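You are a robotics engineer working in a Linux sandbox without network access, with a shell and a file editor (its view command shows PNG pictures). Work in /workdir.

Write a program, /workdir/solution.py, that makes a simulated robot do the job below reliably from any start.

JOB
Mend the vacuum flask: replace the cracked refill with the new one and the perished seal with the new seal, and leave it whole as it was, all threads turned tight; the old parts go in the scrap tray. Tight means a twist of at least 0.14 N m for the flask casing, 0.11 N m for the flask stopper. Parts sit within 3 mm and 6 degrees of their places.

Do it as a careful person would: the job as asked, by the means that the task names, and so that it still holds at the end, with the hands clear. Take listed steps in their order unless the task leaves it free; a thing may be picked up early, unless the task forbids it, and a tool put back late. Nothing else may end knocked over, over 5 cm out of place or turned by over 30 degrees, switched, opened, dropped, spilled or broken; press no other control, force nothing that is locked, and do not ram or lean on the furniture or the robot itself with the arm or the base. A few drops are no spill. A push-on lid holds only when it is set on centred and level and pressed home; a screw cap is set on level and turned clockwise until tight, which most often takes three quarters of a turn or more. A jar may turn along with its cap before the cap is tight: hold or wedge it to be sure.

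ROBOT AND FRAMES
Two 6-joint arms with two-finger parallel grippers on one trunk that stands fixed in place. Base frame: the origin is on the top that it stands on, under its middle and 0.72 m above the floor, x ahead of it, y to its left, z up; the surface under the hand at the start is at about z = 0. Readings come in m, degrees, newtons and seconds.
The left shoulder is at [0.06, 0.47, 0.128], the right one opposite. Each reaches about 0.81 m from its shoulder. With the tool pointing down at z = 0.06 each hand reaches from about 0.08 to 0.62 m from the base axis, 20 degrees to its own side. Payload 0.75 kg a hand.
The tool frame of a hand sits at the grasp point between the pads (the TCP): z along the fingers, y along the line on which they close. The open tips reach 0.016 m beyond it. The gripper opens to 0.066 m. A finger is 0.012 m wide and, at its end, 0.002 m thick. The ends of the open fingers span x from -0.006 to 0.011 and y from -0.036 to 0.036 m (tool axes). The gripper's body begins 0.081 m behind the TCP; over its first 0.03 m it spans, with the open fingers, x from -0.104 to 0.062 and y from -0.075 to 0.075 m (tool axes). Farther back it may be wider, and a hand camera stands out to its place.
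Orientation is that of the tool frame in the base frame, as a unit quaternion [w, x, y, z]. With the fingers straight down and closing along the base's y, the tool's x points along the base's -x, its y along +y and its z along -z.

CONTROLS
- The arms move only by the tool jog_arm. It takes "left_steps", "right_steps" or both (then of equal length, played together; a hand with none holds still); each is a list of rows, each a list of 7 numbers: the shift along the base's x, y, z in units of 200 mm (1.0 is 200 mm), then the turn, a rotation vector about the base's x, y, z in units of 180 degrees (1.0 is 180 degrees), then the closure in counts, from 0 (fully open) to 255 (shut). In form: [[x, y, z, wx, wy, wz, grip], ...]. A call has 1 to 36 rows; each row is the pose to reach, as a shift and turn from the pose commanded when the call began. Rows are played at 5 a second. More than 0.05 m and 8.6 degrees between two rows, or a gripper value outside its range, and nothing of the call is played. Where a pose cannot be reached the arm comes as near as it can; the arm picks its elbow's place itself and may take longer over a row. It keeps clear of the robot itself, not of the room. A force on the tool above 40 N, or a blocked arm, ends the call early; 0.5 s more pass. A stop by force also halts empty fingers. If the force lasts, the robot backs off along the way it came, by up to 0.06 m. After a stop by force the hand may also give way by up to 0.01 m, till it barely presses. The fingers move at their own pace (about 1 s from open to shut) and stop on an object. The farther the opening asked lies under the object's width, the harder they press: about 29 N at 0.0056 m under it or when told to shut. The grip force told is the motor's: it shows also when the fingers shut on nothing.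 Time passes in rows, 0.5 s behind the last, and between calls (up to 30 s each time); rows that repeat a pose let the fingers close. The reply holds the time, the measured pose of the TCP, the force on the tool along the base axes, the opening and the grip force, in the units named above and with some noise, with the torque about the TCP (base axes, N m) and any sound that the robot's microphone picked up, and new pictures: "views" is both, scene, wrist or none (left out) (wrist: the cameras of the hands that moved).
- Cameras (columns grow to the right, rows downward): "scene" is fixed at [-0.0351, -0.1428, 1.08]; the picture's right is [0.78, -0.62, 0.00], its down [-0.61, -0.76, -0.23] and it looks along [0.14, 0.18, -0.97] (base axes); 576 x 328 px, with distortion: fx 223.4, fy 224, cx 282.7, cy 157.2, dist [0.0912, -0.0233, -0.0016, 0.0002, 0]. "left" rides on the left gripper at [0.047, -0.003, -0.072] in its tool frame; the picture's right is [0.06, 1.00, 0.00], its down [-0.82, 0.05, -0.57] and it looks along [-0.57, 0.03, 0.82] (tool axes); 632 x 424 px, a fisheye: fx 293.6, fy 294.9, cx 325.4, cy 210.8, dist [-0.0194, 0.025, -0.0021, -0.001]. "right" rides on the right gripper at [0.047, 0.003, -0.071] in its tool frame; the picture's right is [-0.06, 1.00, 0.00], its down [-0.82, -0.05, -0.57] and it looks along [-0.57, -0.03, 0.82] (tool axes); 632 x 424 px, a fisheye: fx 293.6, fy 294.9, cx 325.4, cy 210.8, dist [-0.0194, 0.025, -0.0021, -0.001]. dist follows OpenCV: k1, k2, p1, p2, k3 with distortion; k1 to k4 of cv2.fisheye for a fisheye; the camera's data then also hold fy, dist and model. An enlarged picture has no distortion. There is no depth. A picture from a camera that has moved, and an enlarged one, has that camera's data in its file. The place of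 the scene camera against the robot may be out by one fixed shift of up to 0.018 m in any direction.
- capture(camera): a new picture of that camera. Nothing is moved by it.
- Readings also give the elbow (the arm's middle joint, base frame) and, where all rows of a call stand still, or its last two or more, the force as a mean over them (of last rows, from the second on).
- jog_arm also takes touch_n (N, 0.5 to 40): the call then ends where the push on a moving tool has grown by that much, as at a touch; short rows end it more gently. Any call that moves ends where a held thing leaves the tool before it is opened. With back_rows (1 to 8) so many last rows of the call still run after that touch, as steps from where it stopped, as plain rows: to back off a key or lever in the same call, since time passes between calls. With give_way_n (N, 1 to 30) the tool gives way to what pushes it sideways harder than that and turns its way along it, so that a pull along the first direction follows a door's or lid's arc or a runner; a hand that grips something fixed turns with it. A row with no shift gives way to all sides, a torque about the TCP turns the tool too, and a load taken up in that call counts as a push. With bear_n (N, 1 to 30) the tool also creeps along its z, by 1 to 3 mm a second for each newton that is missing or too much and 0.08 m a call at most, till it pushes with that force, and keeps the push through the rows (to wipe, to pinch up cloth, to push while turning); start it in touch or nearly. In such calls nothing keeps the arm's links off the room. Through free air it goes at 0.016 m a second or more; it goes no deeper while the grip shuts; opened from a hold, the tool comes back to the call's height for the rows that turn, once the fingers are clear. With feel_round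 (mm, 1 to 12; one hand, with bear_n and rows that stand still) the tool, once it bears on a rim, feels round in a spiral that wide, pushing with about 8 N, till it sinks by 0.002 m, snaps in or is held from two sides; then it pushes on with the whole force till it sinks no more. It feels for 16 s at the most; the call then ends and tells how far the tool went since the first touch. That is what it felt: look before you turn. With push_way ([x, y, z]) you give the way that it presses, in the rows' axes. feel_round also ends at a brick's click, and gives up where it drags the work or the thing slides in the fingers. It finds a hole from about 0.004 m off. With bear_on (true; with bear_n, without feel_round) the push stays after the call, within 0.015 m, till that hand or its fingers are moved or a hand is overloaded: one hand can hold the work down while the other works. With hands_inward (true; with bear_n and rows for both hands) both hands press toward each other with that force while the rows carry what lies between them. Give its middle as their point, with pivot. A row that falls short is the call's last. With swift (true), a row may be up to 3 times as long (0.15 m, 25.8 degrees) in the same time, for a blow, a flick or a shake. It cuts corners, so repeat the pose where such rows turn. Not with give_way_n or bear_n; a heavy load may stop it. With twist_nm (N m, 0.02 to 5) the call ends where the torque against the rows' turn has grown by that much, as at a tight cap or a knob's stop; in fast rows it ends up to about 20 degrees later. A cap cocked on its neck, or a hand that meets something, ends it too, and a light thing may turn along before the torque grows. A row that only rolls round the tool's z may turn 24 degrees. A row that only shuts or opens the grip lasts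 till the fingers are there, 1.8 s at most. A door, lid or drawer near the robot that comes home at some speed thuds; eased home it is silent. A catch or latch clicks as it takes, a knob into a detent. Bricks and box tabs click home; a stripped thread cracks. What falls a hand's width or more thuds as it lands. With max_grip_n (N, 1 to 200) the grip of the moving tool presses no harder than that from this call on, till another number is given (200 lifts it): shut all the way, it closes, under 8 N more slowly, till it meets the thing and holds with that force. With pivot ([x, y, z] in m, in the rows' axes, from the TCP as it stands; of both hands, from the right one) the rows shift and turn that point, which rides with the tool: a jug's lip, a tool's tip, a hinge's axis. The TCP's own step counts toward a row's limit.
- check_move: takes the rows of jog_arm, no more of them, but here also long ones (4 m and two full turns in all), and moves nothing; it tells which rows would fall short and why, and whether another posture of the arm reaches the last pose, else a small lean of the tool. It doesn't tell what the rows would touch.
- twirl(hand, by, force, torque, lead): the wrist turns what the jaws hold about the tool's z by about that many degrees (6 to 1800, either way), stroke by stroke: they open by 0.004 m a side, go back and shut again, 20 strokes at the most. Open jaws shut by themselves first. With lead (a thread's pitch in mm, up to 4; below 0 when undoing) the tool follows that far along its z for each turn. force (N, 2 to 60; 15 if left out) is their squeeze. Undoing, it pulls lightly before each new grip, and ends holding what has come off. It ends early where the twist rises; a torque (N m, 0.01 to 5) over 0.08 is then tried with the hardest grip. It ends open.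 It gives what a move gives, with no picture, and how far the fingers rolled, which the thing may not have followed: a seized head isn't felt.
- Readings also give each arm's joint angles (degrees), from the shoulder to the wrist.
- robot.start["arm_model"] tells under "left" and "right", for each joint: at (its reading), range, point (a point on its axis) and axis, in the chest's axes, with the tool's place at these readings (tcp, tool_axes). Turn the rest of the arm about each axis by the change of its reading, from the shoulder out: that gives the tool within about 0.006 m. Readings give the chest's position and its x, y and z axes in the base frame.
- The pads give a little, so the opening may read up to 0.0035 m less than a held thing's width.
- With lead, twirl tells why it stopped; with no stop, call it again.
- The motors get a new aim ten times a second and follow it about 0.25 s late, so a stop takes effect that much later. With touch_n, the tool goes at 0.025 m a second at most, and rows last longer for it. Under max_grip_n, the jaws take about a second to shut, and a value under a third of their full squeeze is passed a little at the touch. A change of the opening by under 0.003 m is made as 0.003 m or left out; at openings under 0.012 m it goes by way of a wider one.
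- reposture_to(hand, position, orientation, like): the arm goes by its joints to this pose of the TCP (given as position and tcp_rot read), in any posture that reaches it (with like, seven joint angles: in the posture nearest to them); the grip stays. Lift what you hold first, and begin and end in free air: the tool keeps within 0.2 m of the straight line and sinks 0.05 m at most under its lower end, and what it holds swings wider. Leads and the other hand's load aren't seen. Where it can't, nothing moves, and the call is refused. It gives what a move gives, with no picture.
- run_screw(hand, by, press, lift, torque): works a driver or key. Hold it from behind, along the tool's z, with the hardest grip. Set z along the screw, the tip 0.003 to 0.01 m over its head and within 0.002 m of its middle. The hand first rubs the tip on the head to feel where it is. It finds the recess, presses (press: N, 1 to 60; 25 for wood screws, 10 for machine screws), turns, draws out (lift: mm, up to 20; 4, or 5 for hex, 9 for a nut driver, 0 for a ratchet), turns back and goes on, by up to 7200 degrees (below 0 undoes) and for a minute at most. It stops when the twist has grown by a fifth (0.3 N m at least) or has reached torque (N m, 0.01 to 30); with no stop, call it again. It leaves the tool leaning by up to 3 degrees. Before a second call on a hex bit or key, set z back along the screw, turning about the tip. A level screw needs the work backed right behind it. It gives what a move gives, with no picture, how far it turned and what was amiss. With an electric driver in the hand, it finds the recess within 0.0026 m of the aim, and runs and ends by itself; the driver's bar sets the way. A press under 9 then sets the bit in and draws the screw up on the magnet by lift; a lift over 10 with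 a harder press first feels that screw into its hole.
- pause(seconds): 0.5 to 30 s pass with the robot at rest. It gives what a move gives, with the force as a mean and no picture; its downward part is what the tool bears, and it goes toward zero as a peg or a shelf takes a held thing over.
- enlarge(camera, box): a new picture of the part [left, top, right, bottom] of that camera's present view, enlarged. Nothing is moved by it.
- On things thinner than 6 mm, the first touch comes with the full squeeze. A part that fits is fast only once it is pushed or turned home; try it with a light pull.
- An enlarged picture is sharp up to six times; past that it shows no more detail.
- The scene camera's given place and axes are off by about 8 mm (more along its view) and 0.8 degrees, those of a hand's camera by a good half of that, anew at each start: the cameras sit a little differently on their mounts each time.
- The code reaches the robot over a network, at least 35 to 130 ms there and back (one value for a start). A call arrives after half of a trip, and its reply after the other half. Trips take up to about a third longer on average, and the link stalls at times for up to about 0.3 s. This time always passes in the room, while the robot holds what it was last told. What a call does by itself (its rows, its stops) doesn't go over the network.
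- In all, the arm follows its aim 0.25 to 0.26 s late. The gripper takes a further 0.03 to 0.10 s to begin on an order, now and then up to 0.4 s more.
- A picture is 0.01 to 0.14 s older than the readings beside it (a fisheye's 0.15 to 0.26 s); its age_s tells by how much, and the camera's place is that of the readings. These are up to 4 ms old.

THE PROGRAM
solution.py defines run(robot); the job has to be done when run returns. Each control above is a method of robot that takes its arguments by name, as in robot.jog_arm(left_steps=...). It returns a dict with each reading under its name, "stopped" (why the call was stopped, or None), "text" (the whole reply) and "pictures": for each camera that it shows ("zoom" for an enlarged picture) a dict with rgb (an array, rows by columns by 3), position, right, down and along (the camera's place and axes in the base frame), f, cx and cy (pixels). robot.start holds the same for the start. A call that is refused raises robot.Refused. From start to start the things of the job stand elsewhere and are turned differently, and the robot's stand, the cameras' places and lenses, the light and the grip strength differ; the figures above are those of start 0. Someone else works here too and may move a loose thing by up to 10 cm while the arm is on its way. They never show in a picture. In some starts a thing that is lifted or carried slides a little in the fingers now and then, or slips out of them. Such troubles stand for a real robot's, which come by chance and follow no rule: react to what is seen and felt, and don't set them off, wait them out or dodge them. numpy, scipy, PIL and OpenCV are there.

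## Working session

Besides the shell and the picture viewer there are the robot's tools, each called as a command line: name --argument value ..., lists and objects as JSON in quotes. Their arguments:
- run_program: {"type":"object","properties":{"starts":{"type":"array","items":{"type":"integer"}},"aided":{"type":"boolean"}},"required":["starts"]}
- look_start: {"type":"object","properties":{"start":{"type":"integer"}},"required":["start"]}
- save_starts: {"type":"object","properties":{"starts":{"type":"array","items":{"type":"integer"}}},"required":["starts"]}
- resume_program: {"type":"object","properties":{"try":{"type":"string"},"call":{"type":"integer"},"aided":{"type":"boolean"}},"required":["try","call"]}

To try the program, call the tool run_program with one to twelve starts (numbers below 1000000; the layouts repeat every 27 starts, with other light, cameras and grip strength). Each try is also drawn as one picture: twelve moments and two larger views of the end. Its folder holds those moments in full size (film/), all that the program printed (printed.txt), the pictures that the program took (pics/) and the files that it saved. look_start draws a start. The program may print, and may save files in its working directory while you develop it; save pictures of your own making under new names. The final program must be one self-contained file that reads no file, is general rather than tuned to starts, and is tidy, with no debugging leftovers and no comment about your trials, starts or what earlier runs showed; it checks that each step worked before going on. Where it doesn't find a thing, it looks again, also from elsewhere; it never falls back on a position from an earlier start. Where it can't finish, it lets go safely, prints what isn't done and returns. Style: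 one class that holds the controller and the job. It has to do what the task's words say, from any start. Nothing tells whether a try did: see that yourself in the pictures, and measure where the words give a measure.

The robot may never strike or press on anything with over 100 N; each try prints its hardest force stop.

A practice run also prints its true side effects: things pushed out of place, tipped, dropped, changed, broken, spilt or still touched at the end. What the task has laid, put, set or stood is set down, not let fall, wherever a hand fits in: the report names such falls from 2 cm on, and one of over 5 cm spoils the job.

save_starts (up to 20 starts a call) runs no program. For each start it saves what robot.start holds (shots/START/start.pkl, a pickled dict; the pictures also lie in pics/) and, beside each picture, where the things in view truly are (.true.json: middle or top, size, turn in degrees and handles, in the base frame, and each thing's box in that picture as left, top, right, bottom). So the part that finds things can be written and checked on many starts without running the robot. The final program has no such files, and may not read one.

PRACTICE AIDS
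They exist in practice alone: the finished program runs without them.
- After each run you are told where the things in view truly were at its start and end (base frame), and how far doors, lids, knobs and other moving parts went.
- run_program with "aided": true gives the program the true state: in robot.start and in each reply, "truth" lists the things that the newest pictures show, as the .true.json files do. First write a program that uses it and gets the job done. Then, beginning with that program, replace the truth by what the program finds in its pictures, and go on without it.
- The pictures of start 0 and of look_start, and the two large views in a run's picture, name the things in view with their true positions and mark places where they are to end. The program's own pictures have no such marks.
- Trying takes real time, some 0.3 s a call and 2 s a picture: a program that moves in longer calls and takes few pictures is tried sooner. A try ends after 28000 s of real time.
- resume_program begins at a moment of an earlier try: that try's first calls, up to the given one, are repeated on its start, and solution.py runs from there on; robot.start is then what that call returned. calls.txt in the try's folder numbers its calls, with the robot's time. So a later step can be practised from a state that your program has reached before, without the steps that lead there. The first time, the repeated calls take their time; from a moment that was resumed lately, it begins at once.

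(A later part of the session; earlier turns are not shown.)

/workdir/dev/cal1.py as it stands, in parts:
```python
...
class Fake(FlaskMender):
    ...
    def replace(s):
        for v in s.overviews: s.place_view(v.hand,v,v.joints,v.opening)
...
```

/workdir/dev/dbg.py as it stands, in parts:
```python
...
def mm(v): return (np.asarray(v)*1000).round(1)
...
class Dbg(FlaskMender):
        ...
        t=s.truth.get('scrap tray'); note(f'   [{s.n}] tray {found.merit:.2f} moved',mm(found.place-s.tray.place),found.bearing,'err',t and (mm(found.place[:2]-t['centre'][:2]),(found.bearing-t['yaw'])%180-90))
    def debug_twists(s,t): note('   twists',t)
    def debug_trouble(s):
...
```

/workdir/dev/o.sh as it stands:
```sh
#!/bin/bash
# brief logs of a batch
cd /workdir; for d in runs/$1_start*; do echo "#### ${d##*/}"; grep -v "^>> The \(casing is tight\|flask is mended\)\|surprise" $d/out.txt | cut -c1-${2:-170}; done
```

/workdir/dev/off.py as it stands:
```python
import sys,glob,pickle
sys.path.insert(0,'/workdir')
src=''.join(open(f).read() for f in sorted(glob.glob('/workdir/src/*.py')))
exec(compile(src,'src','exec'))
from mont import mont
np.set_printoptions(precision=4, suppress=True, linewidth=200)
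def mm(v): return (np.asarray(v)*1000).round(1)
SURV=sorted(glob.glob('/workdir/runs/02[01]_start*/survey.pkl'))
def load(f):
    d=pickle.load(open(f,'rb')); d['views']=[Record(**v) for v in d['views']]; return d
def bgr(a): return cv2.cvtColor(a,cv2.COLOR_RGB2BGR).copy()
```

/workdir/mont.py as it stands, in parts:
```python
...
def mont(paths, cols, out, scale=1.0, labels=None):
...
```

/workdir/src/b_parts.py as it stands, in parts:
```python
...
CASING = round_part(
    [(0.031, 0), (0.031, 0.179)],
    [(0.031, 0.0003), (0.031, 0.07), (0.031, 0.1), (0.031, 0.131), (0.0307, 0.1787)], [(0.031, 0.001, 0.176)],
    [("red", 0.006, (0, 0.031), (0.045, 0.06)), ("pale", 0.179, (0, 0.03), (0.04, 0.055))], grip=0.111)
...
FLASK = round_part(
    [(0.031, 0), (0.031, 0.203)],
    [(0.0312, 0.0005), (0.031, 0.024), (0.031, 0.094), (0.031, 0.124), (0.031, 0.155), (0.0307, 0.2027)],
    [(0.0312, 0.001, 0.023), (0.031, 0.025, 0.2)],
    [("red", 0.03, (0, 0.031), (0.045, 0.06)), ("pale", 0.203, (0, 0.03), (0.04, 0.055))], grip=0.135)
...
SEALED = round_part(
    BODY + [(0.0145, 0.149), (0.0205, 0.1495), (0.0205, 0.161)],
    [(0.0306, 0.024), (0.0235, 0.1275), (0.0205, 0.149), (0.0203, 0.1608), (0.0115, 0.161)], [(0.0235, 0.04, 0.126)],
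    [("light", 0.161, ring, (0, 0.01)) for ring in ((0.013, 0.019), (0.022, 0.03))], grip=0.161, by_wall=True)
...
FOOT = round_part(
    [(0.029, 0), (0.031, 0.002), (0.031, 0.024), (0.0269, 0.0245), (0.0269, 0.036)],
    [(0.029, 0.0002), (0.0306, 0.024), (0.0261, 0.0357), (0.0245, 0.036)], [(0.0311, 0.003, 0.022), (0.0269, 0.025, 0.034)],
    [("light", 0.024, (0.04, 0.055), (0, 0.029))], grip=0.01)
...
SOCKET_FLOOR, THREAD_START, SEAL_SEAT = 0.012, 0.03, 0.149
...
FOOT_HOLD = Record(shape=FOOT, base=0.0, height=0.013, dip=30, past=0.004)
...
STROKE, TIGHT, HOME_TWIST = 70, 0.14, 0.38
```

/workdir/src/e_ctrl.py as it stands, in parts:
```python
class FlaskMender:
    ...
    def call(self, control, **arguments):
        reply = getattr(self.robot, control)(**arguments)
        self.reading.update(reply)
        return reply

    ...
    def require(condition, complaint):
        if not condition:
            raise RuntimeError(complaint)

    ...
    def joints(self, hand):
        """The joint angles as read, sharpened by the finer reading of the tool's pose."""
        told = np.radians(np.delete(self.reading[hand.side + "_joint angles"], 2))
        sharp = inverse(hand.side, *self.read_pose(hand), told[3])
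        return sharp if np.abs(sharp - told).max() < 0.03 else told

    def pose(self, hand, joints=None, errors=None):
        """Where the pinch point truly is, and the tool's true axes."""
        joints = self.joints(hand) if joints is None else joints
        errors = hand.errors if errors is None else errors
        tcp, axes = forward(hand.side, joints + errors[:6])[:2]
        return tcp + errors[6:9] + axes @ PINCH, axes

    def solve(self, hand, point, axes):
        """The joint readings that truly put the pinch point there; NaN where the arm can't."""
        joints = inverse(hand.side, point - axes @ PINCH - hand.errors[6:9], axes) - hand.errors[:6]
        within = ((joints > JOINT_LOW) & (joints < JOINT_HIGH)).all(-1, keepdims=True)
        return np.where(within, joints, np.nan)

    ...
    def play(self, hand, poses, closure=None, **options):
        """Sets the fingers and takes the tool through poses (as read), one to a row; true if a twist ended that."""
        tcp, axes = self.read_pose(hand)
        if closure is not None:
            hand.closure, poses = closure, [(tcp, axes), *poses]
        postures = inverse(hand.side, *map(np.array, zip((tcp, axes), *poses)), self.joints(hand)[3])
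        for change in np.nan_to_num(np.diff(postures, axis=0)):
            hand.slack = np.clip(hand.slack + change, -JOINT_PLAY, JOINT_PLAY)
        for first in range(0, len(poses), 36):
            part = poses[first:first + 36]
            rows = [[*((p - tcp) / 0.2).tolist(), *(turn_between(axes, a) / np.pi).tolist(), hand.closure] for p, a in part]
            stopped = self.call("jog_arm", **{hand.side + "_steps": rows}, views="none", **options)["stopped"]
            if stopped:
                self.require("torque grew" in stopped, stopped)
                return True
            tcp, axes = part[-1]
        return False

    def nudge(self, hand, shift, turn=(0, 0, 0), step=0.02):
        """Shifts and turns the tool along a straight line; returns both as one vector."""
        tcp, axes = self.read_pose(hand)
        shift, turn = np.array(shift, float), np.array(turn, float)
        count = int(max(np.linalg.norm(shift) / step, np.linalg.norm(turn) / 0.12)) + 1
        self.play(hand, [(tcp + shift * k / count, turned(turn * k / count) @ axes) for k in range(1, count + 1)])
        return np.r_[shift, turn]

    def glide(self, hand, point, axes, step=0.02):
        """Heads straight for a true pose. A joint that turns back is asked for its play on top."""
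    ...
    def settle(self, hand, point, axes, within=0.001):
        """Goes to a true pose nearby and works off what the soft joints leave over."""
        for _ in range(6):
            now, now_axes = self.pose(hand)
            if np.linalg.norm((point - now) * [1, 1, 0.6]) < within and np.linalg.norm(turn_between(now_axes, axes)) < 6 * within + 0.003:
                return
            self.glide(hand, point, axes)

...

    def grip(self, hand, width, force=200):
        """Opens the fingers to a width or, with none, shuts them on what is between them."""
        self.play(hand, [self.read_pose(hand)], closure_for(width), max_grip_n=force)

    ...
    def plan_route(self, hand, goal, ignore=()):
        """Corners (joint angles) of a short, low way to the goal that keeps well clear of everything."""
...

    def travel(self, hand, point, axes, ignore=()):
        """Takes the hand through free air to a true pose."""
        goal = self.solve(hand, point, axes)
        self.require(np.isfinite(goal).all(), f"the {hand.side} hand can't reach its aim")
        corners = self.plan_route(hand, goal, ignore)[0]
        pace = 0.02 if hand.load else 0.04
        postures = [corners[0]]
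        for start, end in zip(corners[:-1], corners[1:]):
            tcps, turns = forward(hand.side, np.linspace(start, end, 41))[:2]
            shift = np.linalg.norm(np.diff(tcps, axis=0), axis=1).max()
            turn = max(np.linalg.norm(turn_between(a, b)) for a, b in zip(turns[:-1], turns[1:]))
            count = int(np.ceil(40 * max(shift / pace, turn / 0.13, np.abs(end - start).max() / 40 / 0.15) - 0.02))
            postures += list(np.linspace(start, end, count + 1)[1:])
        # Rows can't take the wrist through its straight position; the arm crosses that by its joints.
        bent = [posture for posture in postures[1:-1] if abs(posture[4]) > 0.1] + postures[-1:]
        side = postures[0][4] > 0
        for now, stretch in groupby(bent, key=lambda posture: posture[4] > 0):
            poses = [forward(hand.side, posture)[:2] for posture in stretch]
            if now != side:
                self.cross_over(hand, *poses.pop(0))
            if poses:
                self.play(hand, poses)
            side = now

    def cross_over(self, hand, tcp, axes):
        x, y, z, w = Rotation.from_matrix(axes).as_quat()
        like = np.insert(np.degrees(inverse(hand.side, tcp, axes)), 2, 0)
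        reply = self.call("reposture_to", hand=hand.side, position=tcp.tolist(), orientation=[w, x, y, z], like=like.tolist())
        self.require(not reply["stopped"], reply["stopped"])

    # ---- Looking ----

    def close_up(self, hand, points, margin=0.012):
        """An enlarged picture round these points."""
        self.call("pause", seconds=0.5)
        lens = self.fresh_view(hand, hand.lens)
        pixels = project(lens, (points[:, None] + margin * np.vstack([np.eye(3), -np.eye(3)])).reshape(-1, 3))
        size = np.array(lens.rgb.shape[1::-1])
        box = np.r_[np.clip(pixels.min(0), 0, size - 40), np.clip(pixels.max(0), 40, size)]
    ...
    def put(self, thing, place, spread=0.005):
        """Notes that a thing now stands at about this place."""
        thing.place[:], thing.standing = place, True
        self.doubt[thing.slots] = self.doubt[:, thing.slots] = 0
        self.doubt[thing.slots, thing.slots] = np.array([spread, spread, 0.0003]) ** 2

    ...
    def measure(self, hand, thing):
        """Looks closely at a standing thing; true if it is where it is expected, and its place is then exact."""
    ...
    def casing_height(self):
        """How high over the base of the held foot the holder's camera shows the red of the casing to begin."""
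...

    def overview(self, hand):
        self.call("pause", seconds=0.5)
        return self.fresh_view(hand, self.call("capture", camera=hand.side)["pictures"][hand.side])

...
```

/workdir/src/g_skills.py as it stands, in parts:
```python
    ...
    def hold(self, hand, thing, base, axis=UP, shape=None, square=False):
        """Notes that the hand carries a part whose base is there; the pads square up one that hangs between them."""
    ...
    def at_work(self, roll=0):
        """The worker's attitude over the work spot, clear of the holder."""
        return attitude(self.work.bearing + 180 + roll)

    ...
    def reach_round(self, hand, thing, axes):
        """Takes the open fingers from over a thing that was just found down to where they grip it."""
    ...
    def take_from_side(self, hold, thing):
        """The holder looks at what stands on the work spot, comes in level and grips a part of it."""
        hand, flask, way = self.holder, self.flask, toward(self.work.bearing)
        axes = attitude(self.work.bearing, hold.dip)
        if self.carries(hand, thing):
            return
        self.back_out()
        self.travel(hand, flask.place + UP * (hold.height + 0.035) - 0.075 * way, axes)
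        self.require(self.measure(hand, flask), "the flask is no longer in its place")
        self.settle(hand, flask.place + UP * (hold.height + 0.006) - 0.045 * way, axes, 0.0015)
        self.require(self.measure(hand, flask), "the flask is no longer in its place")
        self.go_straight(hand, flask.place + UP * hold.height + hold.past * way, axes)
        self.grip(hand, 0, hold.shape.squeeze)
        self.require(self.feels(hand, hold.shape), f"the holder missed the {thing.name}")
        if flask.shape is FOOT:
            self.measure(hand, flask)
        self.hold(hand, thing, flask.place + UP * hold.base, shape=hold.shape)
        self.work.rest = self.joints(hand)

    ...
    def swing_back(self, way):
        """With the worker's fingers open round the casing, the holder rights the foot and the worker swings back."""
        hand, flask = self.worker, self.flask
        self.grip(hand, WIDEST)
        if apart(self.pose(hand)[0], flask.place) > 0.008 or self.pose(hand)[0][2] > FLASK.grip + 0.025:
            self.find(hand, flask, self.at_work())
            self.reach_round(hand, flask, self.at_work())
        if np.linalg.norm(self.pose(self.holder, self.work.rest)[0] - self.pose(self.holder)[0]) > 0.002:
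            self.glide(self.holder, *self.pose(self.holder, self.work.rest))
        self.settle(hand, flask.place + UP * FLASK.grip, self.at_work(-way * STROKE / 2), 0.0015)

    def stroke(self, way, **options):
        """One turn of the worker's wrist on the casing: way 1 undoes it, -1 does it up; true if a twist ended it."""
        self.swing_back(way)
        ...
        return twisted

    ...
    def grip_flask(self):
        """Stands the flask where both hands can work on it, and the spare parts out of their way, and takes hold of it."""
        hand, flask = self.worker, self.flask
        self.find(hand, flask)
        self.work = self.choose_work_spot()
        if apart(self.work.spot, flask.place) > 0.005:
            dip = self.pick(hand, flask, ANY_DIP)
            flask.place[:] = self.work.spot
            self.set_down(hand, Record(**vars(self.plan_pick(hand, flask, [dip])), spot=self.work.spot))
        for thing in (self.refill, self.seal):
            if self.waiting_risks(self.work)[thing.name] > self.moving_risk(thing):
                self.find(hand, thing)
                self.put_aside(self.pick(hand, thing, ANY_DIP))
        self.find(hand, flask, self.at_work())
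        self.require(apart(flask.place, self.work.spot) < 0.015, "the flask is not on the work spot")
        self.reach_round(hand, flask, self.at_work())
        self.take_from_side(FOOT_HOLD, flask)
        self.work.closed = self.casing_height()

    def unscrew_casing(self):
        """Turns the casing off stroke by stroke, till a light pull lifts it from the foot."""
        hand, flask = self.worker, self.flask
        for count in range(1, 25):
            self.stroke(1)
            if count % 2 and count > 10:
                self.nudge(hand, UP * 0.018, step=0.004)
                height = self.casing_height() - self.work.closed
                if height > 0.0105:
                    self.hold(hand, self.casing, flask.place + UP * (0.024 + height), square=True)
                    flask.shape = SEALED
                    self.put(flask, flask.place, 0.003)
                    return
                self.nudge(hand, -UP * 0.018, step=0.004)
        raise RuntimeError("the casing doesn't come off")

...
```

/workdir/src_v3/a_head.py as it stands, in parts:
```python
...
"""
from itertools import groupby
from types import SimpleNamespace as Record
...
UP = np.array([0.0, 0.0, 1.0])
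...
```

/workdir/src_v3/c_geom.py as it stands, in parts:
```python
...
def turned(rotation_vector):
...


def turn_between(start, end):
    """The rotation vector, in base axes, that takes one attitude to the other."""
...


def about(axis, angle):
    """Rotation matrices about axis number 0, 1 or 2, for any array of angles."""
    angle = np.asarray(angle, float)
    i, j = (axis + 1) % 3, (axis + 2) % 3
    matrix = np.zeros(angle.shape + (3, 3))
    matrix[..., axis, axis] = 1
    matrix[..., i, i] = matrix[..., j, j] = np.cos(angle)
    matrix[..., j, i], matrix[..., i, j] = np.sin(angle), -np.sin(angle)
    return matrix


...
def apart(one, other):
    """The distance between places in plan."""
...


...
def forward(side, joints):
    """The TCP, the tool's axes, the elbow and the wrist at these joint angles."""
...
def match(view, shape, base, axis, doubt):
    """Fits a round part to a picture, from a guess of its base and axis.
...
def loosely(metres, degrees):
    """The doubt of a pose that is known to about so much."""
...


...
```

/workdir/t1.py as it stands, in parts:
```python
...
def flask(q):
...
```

```bash
cd /workdir; cat > dev/ed.py <<'P'
def sub(f,a,b):
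    f='/workdir/src/'+f if '/' not in f else f
    s=open(f).read(); assert s.count(a)==1,(f,s.count(a),a); open(f,'w').write(s.replace(a,b))
def cut(f,start,end,new):
    f='/workdir/src/'+f if '/' not in f else f
    s=open(f).read(); i=s.index(start); j=s.index(end,i+1) if end else len(s); open(f,'w').write(s[:i]+new+s[j:])
A,B,C,D,E,F,G='a_head.py b_parts.py c_geom.py d_map.py e_ctrl.py f_plan.py g_skills.py'.split()
P
cd dev; python3 - <<'P'
from ed import *
cut(E,"    def travel(self","    # ---- Looking",'''    def postures_along(self, hand, corners):
        """Joint angles along a route, one set for each row."""
        postures, pace = [], 0.02 if hand.load else 0.04
        for start, end in zip(corners[:-1], corners[1:]):
            tcps, turns = forward(hand.side, np.linspace(start, end, 41))[:2]
            shift = np.linalg.norm(np.diff(tcps, axis=0), axis=1).max()
            turn = max(np.linalg.norm(turn_between(a, b)) for a, b in zip(turns[:-1], turns[1:]))
            count = int(np.ceil(max(40 * shift / pace, 40 * turn / 0.13, np.abs(end - start).max() / 0.15) - 0.02))
            postures += list(np.linspace(start, end, count + 1)[1:])
        return postures

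    def travel(self, hand, point, axes, ignore=()):
        """Takes the hand through free air to a true pose."""
        goal = self.solve(hand, point, axes)
        self.require(np.isfinite(goal).all(), f"the {hand.side} hand can't reach its aim")
        postures = self.postures_along(hand, self.plan_route(hand, goal, ignore)[0])
        postures = [posture for posture in postures[:-1] if abs(posture[4]) > 0.1] + postures[-1:]
        while postures:
            bend = self.joints(hand)[4]
            stretch = list(takewhile(lambda posture: posture[4] * bend > 0, postures))
            if stretch:
                self.play(hand, [forward(hand.side, posture)[:2] for posture in stretch])
            del postures[:len(stretch) or self.cross_over(hand, postures)]

    def cross_over(self, hand, postures):
        """Rows can't take the wrist through straight, so the arm goes by its joints; tells how many postures on."""
        for count, posture in enumerate(postures[:6], 1):
            tcp, axes = forward(hand.side, posture)[:2]
            x, y, z, w = Rotation.from_matrix(axes).as_quat()
            try:
                reply = self.call("reposture_to", hand=hand.side, position=tcp.tolist(), orientation=[w, x, y, z],
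                                  like=np.insert(np.degrees(posture), 2, 0).tolist())
            except self.robot.Refused:
                continue
            self.require(not reply["stopped"], reply["stopped"])
            return count
        raise RuntimeError(f"the {hand.side} arm finds no way to turn its wrist over")

''')
sub(A,"from itertools import groupby","from itertools import takewhile")
sub(E,'''        if closure is not None:
            hand.closure, poses = closure, [(tcp, axes), *poses]
''','''        poses = [pose for pair in zip([(tcp, axes), *poses], poses) for pose in poses_between(*pair, 0.048, 0.145)]
        if closure is not None:
            hand.closure, poses = closure, [(tcp, axes), *poses]
''')
sub(E,'''        shift, turn = np.array(shift, float), np.array(turn, float)
        count = int(max(np.linalg.norm(shift) / step, np.linalg.norm(turn) / 0.12)) + 1
        self.play(hand, [(tcp + shift * k / count, turned(turn * k / count) @ axes) for k in range(1, count + 1)])
''','''        self.play(hand, poses_between((tcp, axes), (tcp + shift, turned(turn) @ axes), step, 0.12))
''')
sub(C,'''def about(axis, angle):''','''def poses_between(start, end, metres, radians):
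    """Even steps from one pose (a place and axes) to another, none longer than so much."""
    shift, turn = end[0] - start[0], turn_between(start[1], end[1])
    count = int(max(np.linalg.norm(shift) / metres, np.linalg.norm(turn) / radians)) + 1
    return [(start[0] + shift * k / count, turned(turn * k / count) @ start[1]) for k in range(1, count + 1)]


def about(axis, angle):''')
sub(E,'''    def grip(self, hand, width, force=200):''','''    def lean_down(self, hand):
        """Leans lightly on a standing thing that the hand holds, as the joints might else creep and lift it."""
        for _ in range(7):
            if self.reading[hand.side + "_ft_force"][2] < 4:
                self.nudge(hand, -0.003 * UP)

    def grip(self, hand, width, force=200):''')
sub(G,'''        if flask.shape is FOOT:
            self.measure(hand, flask)
''','''        self.lean_down(hand)
        if flask.shape is FOOT:
            self.measure(hand, flask)
''')
sub(G,'''        self.reach_round(hand, flask, self.at_work())
        self.take_from_side(FOOT_HOLD, flask)
''','''        self.take_from_side(FOOT_HOLD, flask)
''')
sub(G,'''        if np.linalg.norm(self.pose(self.holder, self.work.rest)[0] - self.pose(self.holder)[0]) > 0.002:
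            self.glide(self.holder, *self.pose(self.holder, self.work.rest))
        self.settle(hand, flask.place + UP * FLASK.grip, self.at_work(-way * STROKE / 2), 0.0015)
''','''        if np.linalg.norm(self.pose(self.holder, self.work.rest)[0] - self.pose(self.holder)[0]) > 0.0025:
            self.glide(self.holder, *self.pose(self.holder, self.work.rest))
            self.lean_down(self.holder)
        self.settle(hand, self.casing_middle(), self.at_work(-way * STROKE / 2), 0.0015)
''')
sub(G,'''        if apart(self.pose(hand)[0], flask.place) > 0.008 or self.pose(hand)[0][2] > FLASK.grip + 0.025:
''','''        if apart(self.pose(hand)[0], flask.place) > 0.012 or self.pose(hand)[0][2] > FLASK.grip + 0.025:
''')
sub(E,'''    def overview(self, hand):''','''    def casing_middle(self):
        """Where the worker, with its fingers round the casing on the foot, sees its axis at the height of the grip."""
        base = self.flask.place + 0.027 * UP
        view = self.close_up(self.worker, base + np.outer([0, CASING.grip], UP), CASING.radius + 0.008)
        found = match(view, CASING, base, UP, loosely(0.003, 1.5))
        self.debug_middle(view, found)
        base, axis = (found.base, found.axis) if found.share > 0.6 else (base, UP)
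        return base + axis * (FLASK.grip - base[2])

    def overview(self, hand):''')
cut(G,"        for count in range(1, 25):","        raise RuntimeError(\"the casing doesn't come off",'''        for _ in range(24):
            self.stroke(1)
            if self.casing_height() > self.work.closed + 0.004:
                self.nudge(hand, UP * 0.018, step=0.004)
                if self.casing_height() > self.work.closed + 0.0105:
                    self.hold(hand, self.casing, self.pose(hand)[0] - UP * (FLASK.grip - THREAD_START), square=True)
                    flask.shape = SEALED
                    self.put(flask, flask.place, 0.003)
                    self.lean_down(self.holder)
                    return
                self.nudge(hand, -UP * 0.018, step=0.004)
''')
sub('/workdir/dev/dbg.py',"    def debug_twists(","""    def debug_middle(s,view,found):
        m=found.base+found.axis*(FLASK.grip-found.base[2]); (say if found.share<0.65 else note)(f'   [{s.n}] middle {found.share:.2f} off',mm(m-s.flask.place)[:2],'base z',mm(found.base[2]),'tilt',np.degrees(found.axis[:2]).round(1),'hand',mm(s.pose(s.worker)[0]-m))
    def debug_twists(""")
P
cd ..; dev/m.sh dev/full.py
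```

```text
(no output)
```

run_program --starts '[2,3,11,12,13,14,15,17]' --aided true

```text
start 2: the program ran to its end; ended at 954 s after 744 calls; force stops 2, the hardest at 40 N; side effects: none; picture: runs/044_start2/film.png
truly, at the start (base frame, m): flask foot middle [0.086, 0.119, 0.018], turned 61.0 degrees; new refill middle [-0.003, 0.104, 0.073], turned 82.0 degrees; new seal middle [0.122, 0.237, 0.006], turned 69.0 degrees; flask casing middle [0.086, 0.119, 0.103], turned 61.0 degrees; flask cup middle [0.086, 0.119, 0.179], turned 61.0 degrees; scrap tray top [0.054, -0.236, 0.004], turned 77.0 degrees
truly, at the end (base frame, m): flask foot middle [0.173, 0.037, 0.018], turned 104.0 degrees; new refill middle [0.173, 0.037, 0.085], turned -119.0 degrees; new seal middle [0.174, 0.037, 0.155], turned 8.0 degrees; flask casing middle [0.173, 0.037, 0.103], turned 129.0 degrees; flask cup middle [0.173, 0.037, 0.179], turned 129.0 degrees; cracked refill middle [0.065, -0.195, 0.028], turned -103.0 degrees; perished seal middle [0.047, -0.266, 0.01], turned -98.0 degrees; scrap tray top [0.052, -0.228, 0.004], turned 77.0 degrees; scrap tray middle [0.052, -0.228, 0.015], turned 77.0 degrees
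scrap_old_seal: stopped in row 1 (right hand): the force on the tool passed its limit at 40 N (the readings are from after the stop); the commanded pose is now the measured one
scrap_old_seal: stopped in row 1 (right hand): the force on the tool passed its limit at 40 N (the readings are from after the stop); the commanded pose is now the measured one
The casing is tight at 0.47 N m.
The flask is mended.

start 3: the program ran to its end; ended at 923 s after 733 calls; force stops 0; side effects: none; picture: runs/044_start3/film.png
truly, at the start (base frame, m): flask foot middle [0.034, -0.152, 0.018], turned -109.0 degrees; new refill middle [-0.021, -0.317, 0.073], turned 58.0 degrees; new seal middle [0.13, -0.303, 0.006], turned 87.0 degrees; flask casing middle [0.034, -0.152, 0.103], turned -109.0 degrees; flask cup middle [0.034, -0.152, 0.179], turned -109.0 degrees; scrap tray top [0.072, 0.179, 0.004], turned -82.0 degrees; leaflet middle [0.381, 0.264, 0.133], turned -79.0 degrees; mug middle [0.55, -0.37, 0.048], turned 110.0 degrees; carton of flask cups middle [0.54, -0.6, 0.045], turned -85.0 degrees
truly, at the end (base frame, m): flask foot middle [0.257, -0.153, 0.018], turned -135.0 degrees; new seal middle [0.258, -0.153, 0.155], turned 120.0 degrees; flask casing middle [0.257, -0.153, 0.103], turned -77.0 degrees; flask cup middle [0.257, -0.153, 0.179], turned -77.0 degrees; cracked refill middle [0.08, 0.197, 0.028], turned 102.0 degrees; perished seal middle [0.089, 0.144, 0.01], turned -130.0 degrees; scrap tray top [0.073, 0.178, 0.004], turned -82.0 degrees; leaflet middle [0.381, 0.264, 0.133], turned -79.0 degrees; scrap tray middle [0.073, 0.178, 0.015], turned -82.0 degrees
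Looking for the flask.
The casing is tight at 0.64 N m.
The flask is mended.

start 11: the program ran to its end; ended at 640 s after 431 calls; force stops 0; side effects: vac foot is still touched; picture: runs/044_start11/film.png
truly, at the start (base frame, m): flask foot middle [0.046, -0.279, 0.018], turned -87.0 degrees; new refill middle [0.039, -0.199, 0.073], turned 20.0 degrees; new seal middle [0.138, -0.166, 0.006], turned -5.0 degrees; flask casing middle [0.046, -0.279, 0.103], turned -87.0 degrees; flask cup middle [0.046, -0.279, 0.179], turned -87.0 degrees; scrap tray top [0.05, 0.226, 0.004], turned -67.0 degrees; leaflet middle [0.312, 0.273, 0.133], turned -86.0 degrees; carton of flask cups middle [0.49, -0.45, 0.045], turned -85.0 degrees; mug middle [0.5, -0.22, 0.048], turned 110.0 degrees
truly, at the end (base frame, m): flask foot middle [0.328, -0.141, 0.018], turned -129.0 degrees; new refill middle [0.039, -0.199, 0.073], turned 20.0 degrees; new seal middle [0.138, -0.166, 0.006], turned -5.0 degrees; flask casing middle [0.328, -0.141, 0.109], turned -119.0 degrees; flask cup middle [0.328, -0.141, 0.185], turned -119.0 degrees; scrap tray top [0.05, 0.226, 0.004], turned -67.0 degrees; mug middle [0.5, -0.22, 0.048], turned 110.0 degrees; carton of flask cups middle [0.49, -0.45, 0.045], turned -85.0 degrees; leaflet middle [0.312, 0.273, 0.133], turned -86.0 degrees
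park_casing: stopped in row 3 (right hand): the held thing left the tool; the commanded pose is now the measured one
The casing has left the right hand.
Looking for the flask.
pull_old_seal: the flask can't be found
Looking for the flask.
pull_old_seal: the flask can't be found
Looking for the flask.
pull_old_seal: the flask can't be found
Looking for the flask.
pull_old_seal: the flask can't be found

start 12: the program ran to its end; ended at 1050 s after 859 calls; force stops 0; side effects: none; picture: runs/044_start12/film.png
truly, at the start (base frame, m): flask foot middle [0.184, 0.002, 0.018], turned -108.0 degrees; new refill middle [0.042, -0.175, 0.073], turned 62.0 degrees; new seal middle [0.091, 0.046, 0.006], turned -54.0 degrees; flask casing middle [0.184, 0.002, 0.103], turned -108.0 degrees; flask cup middle [0.184, 0.002, 0.179], turned -108.0 degrees; scrap tray top [0.095, 0.198, 0.004], turned -91.0 degrees; leaflet middle [0.375, 0.255, 0.133], turned -94.0 degrees; carton of flask cups middle [0.54, -0.5, 0.045], turned -85.0 degrees; scrap tray middle [0.095, 0.198, 0.015], turned -91.0 degrees; mug middle [0.55, -0.27, 0.048], turned 110.0 degrees
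truly, at the end (base frame, m): flask foot middle [0.195, -0.08, 0.018], turned -111.0 degrees; new seal middle [0.195, -0.08, 0.155], turned 11.0 degrees; flask casing middle [0.195, -0.08, 0.103], turned -172.0 degrees; flask cup middle [0.195, -0.08, 0.179], turned -172.0 degrees; cracked refill middle [0.103, 0.217, 0.028], turned 93.0 degrees; perished seal middle [0.106, 0.168, 0.01], turned -78.0 degrees; scrap tray top [0.096, 0.198, 0.004], turned -91.0 degrees; leaflet middle [0.375, 0.255, 0.133], turned -94.0 degrees; scrap tray middle [0.096, 0.198, 0.015], turned -91.0 degrees; carton of flask cups middle [0.54, -0.5, 0.045], turned -85.0 degrees
Looking for the new seal.
The casing is tight at 0.46 N m.
The flask is mended.

start 13: the program ran to its end; ended at 202 s after 140 calls; force stops 0; side effects: none; picture: runs/044_start13/film.png
truly, at the start (base frame, m): flask foot middle [0.0, -0.149, 0.018], turned -116.0 degrees; new refill middle [-0.084, -0.269, 0.073], turned 163.0 degrees; new seal middle [0.026, -0.296, 0.006], turned 175.0 degrees; flask casing middle [0.0, -0.149, 0.103], turned -116.0 degrees; flask cup middle [0.0, -0.149, 0.179], turned -116.0 degrees; scrap tray top [0.02, 0.174, 0.004], turned -90.0 degrees; mug middle [0.45, -0.37, 0.048], turned 110.0 degrees; carton of flask cups middle [0.44, -0.6, 0.045], turned -85.0 degrees; leaflet middle [0.315, 0.093, 0.133], turned -98.0 degrees
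truly, at the end (base frame, m): flask foot middle [-0.124, -0.17, 0.018], turned -75.0 degrees; new refill middle [-0.084, -0.269, 0.073], turned 163.0 degrees; new seal middle [0.026, -0.296, 0.006], turned 175.0 degrees; flask casing middle [-0.124, -0.17, 0.103], turned -75.0 degrees; flask cup middle [-0.124, -0.17, 0.179], turned -75.0 degrees; scrap tray top [0.02, 0.174, 0.004], turned -90.0 degrees; leaflet middle [0.309, 0.086, 0.133], turned -99.0 degrees; scrap tray middle [0.02, 0.174, 0.015], turned -90.0 degrees
grip_flask: the flask is no longer in its place
grip_flask: the flask is no longer in its place
grip_flask: the flask is no longer in its place
grip_flask: the flask is no longer in its place
Not done: grip_flask, unscrew_casing, park_casing, pull_old_seal, scrap_old_refill, scrap_old_seal, fit_new_refill, fit_new_seal, put_casing_on, tighten_casing, finish

start 14: the program ran to its end; ended at 444 s after 326 calls; force stops 1, the hardest at 52 N; side effects: vac foot is still touched; vac cup is still touched; picture: runs/044_start14/film.png
truly, at the start (base frame, m): flask foot middle [0.117, -0.073, 0.018], turned 136.0 degrees; new refill middle [0.083, 0.262, 0.073], turned -173.0 degrees; new seal middle [0.157, 0.093, 0.006], turned -124.0 degrees; flask casing middle [0.117, -0.073, 0.103], turned 136.0 degrees; flask cup middle [0.117, -0.073, 0.179], turned 136.0 degrees; scrap tray top [-0.001, -0.239, 0.004], turned 102.0 degrees
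truly, at the end (base frame, m): flask foot middle [-0.17, 0.178, 0.018], turned 91.0 degrees; new refill middle [0.083, 0.262, 0.073], turned -173.0 degrees; new seal middle [0.157, 0.093, 0.006], turned -124.0 degrees; flask casing middle [-0.212, 0.248, 0.098], turned -30.0 degrees; flask cup middle [-0.161, 0.303, 0.103], turned -30.0 degrees; cracked refill middle [-0.169, 0.177, 0.085], turned 90.0 degrees; perished seal middle [-0.168, 0.177, 0.155], turned 88.0 degrees; scrap tray top [-0.001, -0.239, 0.004], turned 102.0 degrees; mug middle [-0.4, 0.22, 0.048], turned -70.0 degrees; carton of flask cups middle [-0.39, 0.45, 0.045], turned 95.0 degrees; scrap tray middle [-0.001, -0.239, 0.015], turned 102.0 degrees
grip_flask: stopped (right hand): the force on the tool passed its limit at 52 N (the readings are from after the stop) (hand on the robot's body); the commanded pose is now the measured one
park_casing: the casing didn't meet the table
park_casing: the casing didn't meet the table
park_casing: the casing didn't meet the table
park_casing: the casing didn't meet the table

start 15: the program ran to its end; ended at 982 s after 800 calls; force stops 0; side effects: none; picture: runs/044_start15/film.png
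truly, at the start (base frame, m): flask foot middle [0.122, 0.013, 0.018], turned -50.0 degrees; new refill middle [0.24, -0.399, 0.073], turned -93.0 degrees; new seal middle [0.002, -0.289, 0.006], turned -177.0 degrees; flask casing middle [0.122, 0.013, 0.103], turned -50.0 degrees; flask cup middle [0.122, 0.013, 0.179], turned -50.0 degrees; scrap tray top [0.078, 0.221, 0.004], turned -92.0 degrees; mug middle [0.55, -0.37, 0.048], turned 110.0 degrees; carton of flask cups middle [0.54, -0.6, 0.045], turned -85.0 degrees; leaflet middle [0.454, 0.192, 0.133], turned -82.0 degrees; scrap tray middle [0.078, 0.221, 0.015], turned -92.0 degrees
truly, at the end (base frame, m): flask foot middle [0.187, -0.069, 0.018], turned -65.0 degrees; new refill middle [0.187, -0.068, 0.085], turned -19.0 degrees; flask casing middle [0.187, -0.069, 0.103], turned -19.0 degrees; flask cup middle [0.187, -0.069, 0.179], turned -19.0 degrees; cracked refill middle [0.082, 0.197, 0.028], turned -90.0 degrees; perished seal middle [0.08, 0.257, 0.01], turned 104.0 degrees; scrap tray top [0.077, 0.221, 0.004], turned -92.0 degrees; leaflet middle [0.454, 0.192, 0.133], turned -82.0 degrees; scrap tray middle [0.077, 0.221, 0.015], turned -92.0 degrees
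fit_new_seal: the new seal doesn't go onto the neck
fit_new_seal: the new seal doesn't go home
The casing is tight at 0.47 N m.
The flask is mended.

start 17: the program ran to its end; ended at 868 s after 713 calls; force stops 0; side effects: none; picture: runs/044_start17/film.png
truly, at the start (base frame, m): flask foot middle [0.053, -0.114, 0.018], turned -67.0 degrees; new refill middle [0.018, -0.256, 0.073], turned 46.0 degrees; new seal middle [0.31, -0.213, 0.006], turned -158.0 degrees; flask casing middle [0.053, -0.114, 0.103], turned -67.0 degrees; flask cup middle [0.053, -0.114, 0.179], turned -67.0 degrees; scrap tray top [0.12, 0.199, 0.004], turned -121.0 degrees; leaflet middle [0.443, 0.186, 0.133], turned -98.0 degrees; mug middle [0.55, -0.27, 0.048], turned 110.0 degrees; carton of flask cups middle [0.54, -0.5, 0.045], turned -85.0 degrees
truly, at the end (base frame, m): flask foot middle [0.192, -0.126, 0.018], turned -88.0 degrees; flask casing middle [0.192, -0.126, 0.103], turned -79.0 degrees; flask cup middle [0.192, -0.126, 0.179], turned -79.0 degrees; cracked refill middle [0.133, 0.214, 0.028], turned 57.0 degrees; perished seal middle [0.1, 0.166, 0.01], turned 37.0 degrees; scrap tray top [0.12, 0.199, 0.004], turned -121.0 degrees; leaflet middle [0.443, 0.186, 0.133], turned -98.0 degrees; scrap tray middle [0.12, 0.199, 0.015], turned -121.0 degrees; carton of flask cups middle [0.54, -0.5, 0.045], turned -85.0 degrees
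The casing is tight at 0.56 N m.
The flask is mended.
```

```bash
cd /workdir; dev/o.sh 044 150 | grep -v "^|" | grep -v "at search\|Looking for the flask" | head -120
```

```text
#### 044_start11
   !! [259] jog_arm ['stopped in row 3 (right hand): the held thing left the tool; the commanded pose is now the measured one']
>> park_casing: stopped in row 3 (right hand): the held thing left the tool; the commanded pose is now the measured one
   [259] at play < nudge < glide < go_straight < park_casing
>> The casing has left the right hand.
   [266] fit r SEALED 0.17 off [  4.7 -10.8   0. ] tilt [ 0.2 -0.9]
   [266] fit r SEALED 0.31 off [  4.7 -11.3  -0.5] tilt [-0. -2.]
>> pull_old_seal: the flask can't be found
>> pull_old_seal: the flask can't be found
>> pull_old_seal: the flask can't be found
>> pull_old_seal: the flask can't be found
#### 044_start12
   [99] travel ended off [ 1. -0. -4. -1.  7.  2.] at [  71.   -2.  125.    0.   58. -149.]
   [490] load l sees REFILL 0.88 off [-2.8 -0.9 -3.4] tilt [ 0.1 -0.2] was [-0.1 -0.1]
   ~~ [525] new seal moved [0.147, -0.183, 0.006] [0.237, -0.18, 0.006] tilt 0
   [526] fit r NEW_SEAL 0.00 off [-0.9  0.9  0.2] tilt [-0.1  0. ]
   [526] fit r NEW_SEAL 0.00 off [-3.9  5.   0.9] tilt [ 0.3 -0.3]
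>> Looking for the new seal.
#### 044_start13
   [84] route left gap -45 to [-143.4  -96.9   48. ]
   !! [85] jog_arm ["left hand out of reach, approached as far as the arm can: row 24 (row 24: the arm would meet the robot's body;"]
   !! [86] jog_arm ["left hand out of reach, approached as far as the arm can: row 1 (row 1: the arm would meet the robot's body; s"]
   [86] travel ended off [-18. -19. -21.  40.  21. -67.] at [106.  18.  72. -50.  59.  46.]
   [88] fit l FLASK 0.00 off [0. 0. 0.] tilt [0. 0.]
   [88] fit l FLASK 0.00 off [0. 0. 0.] tilt [0. 0.]
>> grip_flask: the flask is no longer in its place
   [88] at take_from_side < grip_flask
   [99] route left gap -53 to [-143.4  -96.9   48. ]
   !! [100] jog_arm ["left hand out of reach, approached as far as the arm can: row 5 (row 5: the arm would meet the robot's body; s"]
   [100] travel ended off [-24. -17.  -0.  17.  -5. -37.] at [ 99.  20.  93. -73.  34.  77.]
   [102] fit l FLASK 0.00 off [0. 0. 0.] tilt [0. 0.]
   [102] fit l FLASK 0.00 off [0. 0. 0.] tilt [0. 0.]
>> grip_flask: the flask is no longer in its place
   [102] at take_from_side < grip_flask
   [115] route left gap -41 to [-143.5  -96.9   48. ]
   !! [116] jog_arm ["left hand out of reach, approached as far as the arm can: row 2 (row 2: the arm would meet the robot's body; s"]
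   [116] travel ended off [-21. -21.  -1.  24.   0. -42.] at [103.  15.  92. -67.  39.  71.]
   [118] fit l FLASK 0.00 off [0. 0. 0.] tilt [0. 0.]
   [118] fit l FLASK 0.00 off [0. 0. 0.] tilt [0. 0.]
>> grip_flask: the flask is no longer in its place
   [118] at take_from_side < grip_flask
   !! [123] jog_arm ["left hand out of reach, approached as far as the arm can: row 1 (row 1: the arm would meet the robot's body; s"]
   [132] route left gap -43 to [-143.5  -96.9   48. ]
   !! [133] jog_arm ["left hand out of reach, approached as far as the arm can: row 1 (row 1: the arm would meet the robot's body; s"]
   [133] travel ended off [-21. -22.  -2.  26.   1. -46.] at [103.  14.  90. -65.  40.  68.]
   [135] fit l FLASK 0.00 off [0. 0. 0.] tilt [0. 0.]
   [135] fit l FLASK 0.00 off [0. 0. 0.] tilt [0. 0.]
>> grip_flask: the flask is no longer in its place
   [135] at take_from_side < grip_flask
>> Not done: grip_flask, unscrew_casing, park_casing, pull_old_seal, scrap_old_refill, scrap_old_seal, fit_new_refill, fit_new_seal, put_casing_on, ti
#### 044_start14
   [88] route right gap -41 to [-163.1  100.    48.2]
   !! [89] jog_arm ["right hand out of reach, approached as far as the arm can: row 19 (row 19: the arm would meet the robot's body"]
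   !! [90] REFUSED reposture_to it found no way there; nothing moved
   !! [91] reposture_to ['stopped (right hand): the force on the tool passed its limit at 52 N (the readings are from after the stop) (h']
>> grip_flask: stopped (right hand): the force on the tool passed its limit at 52 N (the readings are from after the stop) (hand on the robot's body);
   [91] at cross_over < travel < travel < take_from_side < grip_flask
   [104] route right gap -21 to [-163.2  100.2   48.2]
   !! [105] jog_arm ["right hand out of reach, approached as far as the arm can: row 1 (row 1: the arm would meet the robot's body; "]
   !! [106] jog_arm ["right hand out of reach, approached as far as the arm can: row 1 (row 1: the arm would meet the robot's body; "]
   [270] load l sees CASING 0.04 off [-0.9  0.4  2.1] tilt [ 0.3 -1.4] was [ 0.1 -1.2]
   [270] load l sees CASING 0.02 off [-29.7  17.6   6.1] tilt [ 8.6 -2.2] was [ 0.1 -1.2]
>> park_casing: the casing didn't meet the table
   [281] at set_down < put_aside < park_casing
   [285] load l sees CASING 0.04 off [-1.   0.3  0.8] tilt [ 0.4 -0.1] was [ 0.2 -0.1]
   [285] load l sees CASING 0.14 off [-34.5  16.8   4.8] tilt [11.1 -2.5] was [ 0.2 -0.1]
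>> park_casing: the casing didn't meet the table
   [296] at set_down < put_aside < park_casing
   [300] load l sees CASING 0.03 off [-0.7  0.2  1.3] tilt [-0.2 -0. ] was [-0.3 -0.1]
   [300] load l sees CASING 0.12 off [-33.8  16.7   0.3] tilt [ 9.  -2.2] was [-0.3 -0.1]
>> park_casing: the casing didn't meet the table
   [311] at set_down < put_aside < park_casing
   [315] load l sees CASING 0.04 off [0.4 0.5 2.7] tilt [-0.5 -0.6] was [-0.2 -0.3]
   [315] load l sees CASING 0.18 off [-34.   14.2  10.2] tilt [11.7 -0.8] was [-0.2 -0.3]
>> park_casing: the casing didn't meet the table
   [326] at set_down < put_aside < park_casing
#### 044_start15
>> fit_new_seal: the new seal doesn't go onto the neck
   [506] at fit_new_seal
   [507] route right gap -6 to [176.3 -66.6 187.1]
>> fit_new_seal: the new seal doesn't go home
   [564] at fit_new_seal
#### 044_start17
   [373] travel ended off [ 0.  2. -5. -1.  7.  1.] at [ 84.  -4. 116.  -3.  75. 142.]
#### 044_start2
   [384] travel ended off [-3.  1. -5.  3.  7. -4.] at [ 92. -25. 133.   7.  75.  15.]
   !! [398] jog_arm ['stopped in row 1 (right hand): the force on the tool passed its limit at 40 N (the readings are from after the']
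>> scrap_old_seal: stopped in row 1 (right hand): the force on the tool passed its limit at 40 N (the readings are from after the stop); the commanded
   [398] at play < nudge < push_down < push_down < lay_in_tray < scrap_old_seal
   [402] route right gap -26 to [  36.  -270.5   91.6]
   ~~ [403] cracked refill moved [0.063, -0.213, 0.028] [0.066, -0.2, 0.028] tilt 90
   !! [416] jog_arm ['stopped in row 1 (right hand): the force on the tool passed its limit at 40 N (the readings are from after the']
>> scrap_old_seal: stopped in row 1 (right hand): the force on the tool passed its limit at 40 N (the readings are from after the stop); the commanded
   [416] at play < nudge < glide < push_down < push_down < lay_in_tray < scrap_old_seal
   [420] route right gap -26 to [  36.  -263.    91.6]
#### 044_start3
   ~~ [353] flask foot moved [0.195, -0.141, 0.018] [0.247, -0.148, 0.018] tilt 0
   [400] fit r FOOT 0.03 off [0.9 0.7 0.1] tilt [ 0.  -0.1]
   [400] fit r FOOT 0.14 off [12.  16.5 -2.4] tilt [-1.5 -0.7]
   [733] travel ended off [-3.  2. -7.  3.  4. -1.] at [ 23. -27.  90.   4. 115. -67.]
```

```bash
cd /workdir; cat dev/plan.py | head -70; ls runs/044_start14 | head -30 | tr '\n' ' '; python3 - <<'P'
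from mont import mont
import glob
fs=[glob.glob(f'shots/{n}/**/*scene*.png',recursive=True)[0] for n in (13,14,2,11)]
mont(fs,2,'v/m.png',1.3,[f[6:9] for f in fs])
P
```

```text
from off import *
import time
L=pickle.load(open('/workdir/layouts.pkl','rb'))
class P(FlaskMender):
    def __init__(s,T,move=None):
        pic=dict(rgb=None,f=1,cx=0,cy=0); super().__init__(Record(start=dict(pictures=dict(left=pic,right=pic))))
        s.T=T; pts=map_points(); lf=T['leaflet']; arr=1 if lf['centre'][0]>0 else 2
        tab=((pts[...,0]>-0.065)&(pts[...,0]<0.6) if arr==1 else (pts[...,0]<0.275)).astype(np.uint8)
        s.off_table=MAP_CELL*cv2.distanceTransform(tab,cv2.DIST_L2,5); unk=np.zeros(MAP_SHAPE,bool)
        for n,t in T.items():
            if n.startswith(('leaflet','mug','carton')):
                unk|=(np.abs((pts-t['centre'])@about(2,np.radians(t['yaw'])))[...,:2]<np.array(t['size'][:2])/2).all(-1)
        s.clutter=MAP_CELL*cv2.distanceTransform((~unk).astype(np.uint8),cv2.DIST_L2,5)
        t=T['scrap tray']; s.tray=Record(place=np.r_[t['centre'][:2],0],bearing=t['yaw']+90)
        for th,n in((s.flask,'flask foot'),(s.refill,'new refill'),(s.seal,'new seal')): s.put(th,np.r_[T[n]['centre'][:2],0])
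        s.holder,s.worker=s.hands if s.tray.place[1]>0 else s.hands[::-1]; s.q={}
        for h in s.hands: s.home(h)
    def home(s,h): m=1 if h.side=='left' else -1; s.q[h.side]=s.solve(h,np.array([0.22,0.4*m,SAFE_HEIGHT]),attitude(-90*m))
    def joints(s,h): return s.q[h.side]
def one(k):
    T=L[k%27]
    if 'scrap tray' not in T: return f'{k} no tray'
    if 'leaflet' not in T: T['leaflet']=dict(centre=[-0.3,-0.15,0],size=[0.42,0.19],yaw=90) if T['scrap tray']['centre'][1]<0 else dict(centre=[0.35,0.3,0],size=[0.42,0.19],yaw=90)
    s=P(T); t=time.time(); W,H=s.worker,s.holder; note=''
    if k>=27:
        rng=np.random.default_rng(k); th=[s.flask,s.refill,s.seal][rng.integers(3)]; sp=s.free_spots(th); d=np.linalg.norm(sp-th.place,axis=1); sp=sp[(d<0.1)&(d>0.05)]
        if len(sp): th.place[:]=sp[rng.integers(len(sp))]
    f0=s.flask.place.copy()
    pf=s.plan_pick(W,s.flask,ANY_DIP); w=s.choose_work_spot(); s.put(s.flask,w.spot)
    for th in (s.refill,s.seal):
        if s.waiting_risks(w)[th.name]>s.moving_risk(th):
            pk=s.plan_pick(W,th,ANY_DIP); pl=s.choose_spot(W,th,th.place.copy(),pk.dip,lambda:sum(s.waiting_risks(w).values())); th.place[:]=pl.spot; note+=f' MOVE {th.name[4:]} d{pk.dip} {pk.risk:.1f}/{pl.risk:.1f}'
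    _,p,a=s.poses_at_work(w.spot,w.bearing)[0]; s.q[H.side]=s.solve(H,p[0],a[0]); q=np.degrees(s.q[H.side]); hm=s.risk(H,p,a,ignore=[s.flask],others=[]).max()
    rate=lambda:sum(s.waiting_risks(w).values())
    park=s.choose_spot(W,s.casing,w.spot,90,rate,rate())
    s.put(s.casing,park.spot); s.home(H); nd=np.array(list(s.waiting_risks(w).values())).round(1)
    D=s.choose_spot(W,s.old_seal,np.array([w.spot[0],0,0]),90,lambda:s.plan_pick(H,s.old_seal,ANY_DIP).risk); s.put(s.old_seal,D.spot); ph=s.plan_pick(H,s.old_seal,ANY_DIP)
    return f"{k:2d} {W.side[0]} {time.time()-t:.0f}s d{pf.dip} {pf.risk:.1f} S{mm(w.spot[:2]).astype(int)} q{q[3:5].round()} {hm:.1f} wait {nd} P{np.linalg.norm(park.spot-w.spot)*1e3:.0f} D d{ph.dip} {D.risk:.1f}{note}"
if __name__=='__main__':
    from multiprocessing import Pool
    for r in Pool(2).map(one,range(int(sys.argv[1]),int(sys.argv[2]))):
        if 'no tray' not in r: print(r)
calls.txt film film.png fit045.jpg fit049.jpg fit065.jpg fit088.jpg fit101.jpg fit104.jpg fit110.jpg fit113.jpg fit124.jpg fit128.jpg fit270.jpg fit285.jpg fit300.jpg fit315.jpg log.pkl more.txt out.txt pics printed.txt solution.py state_grip_flask.pkl state_look_around.pkl state_unscrew_casing.pkl 
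```

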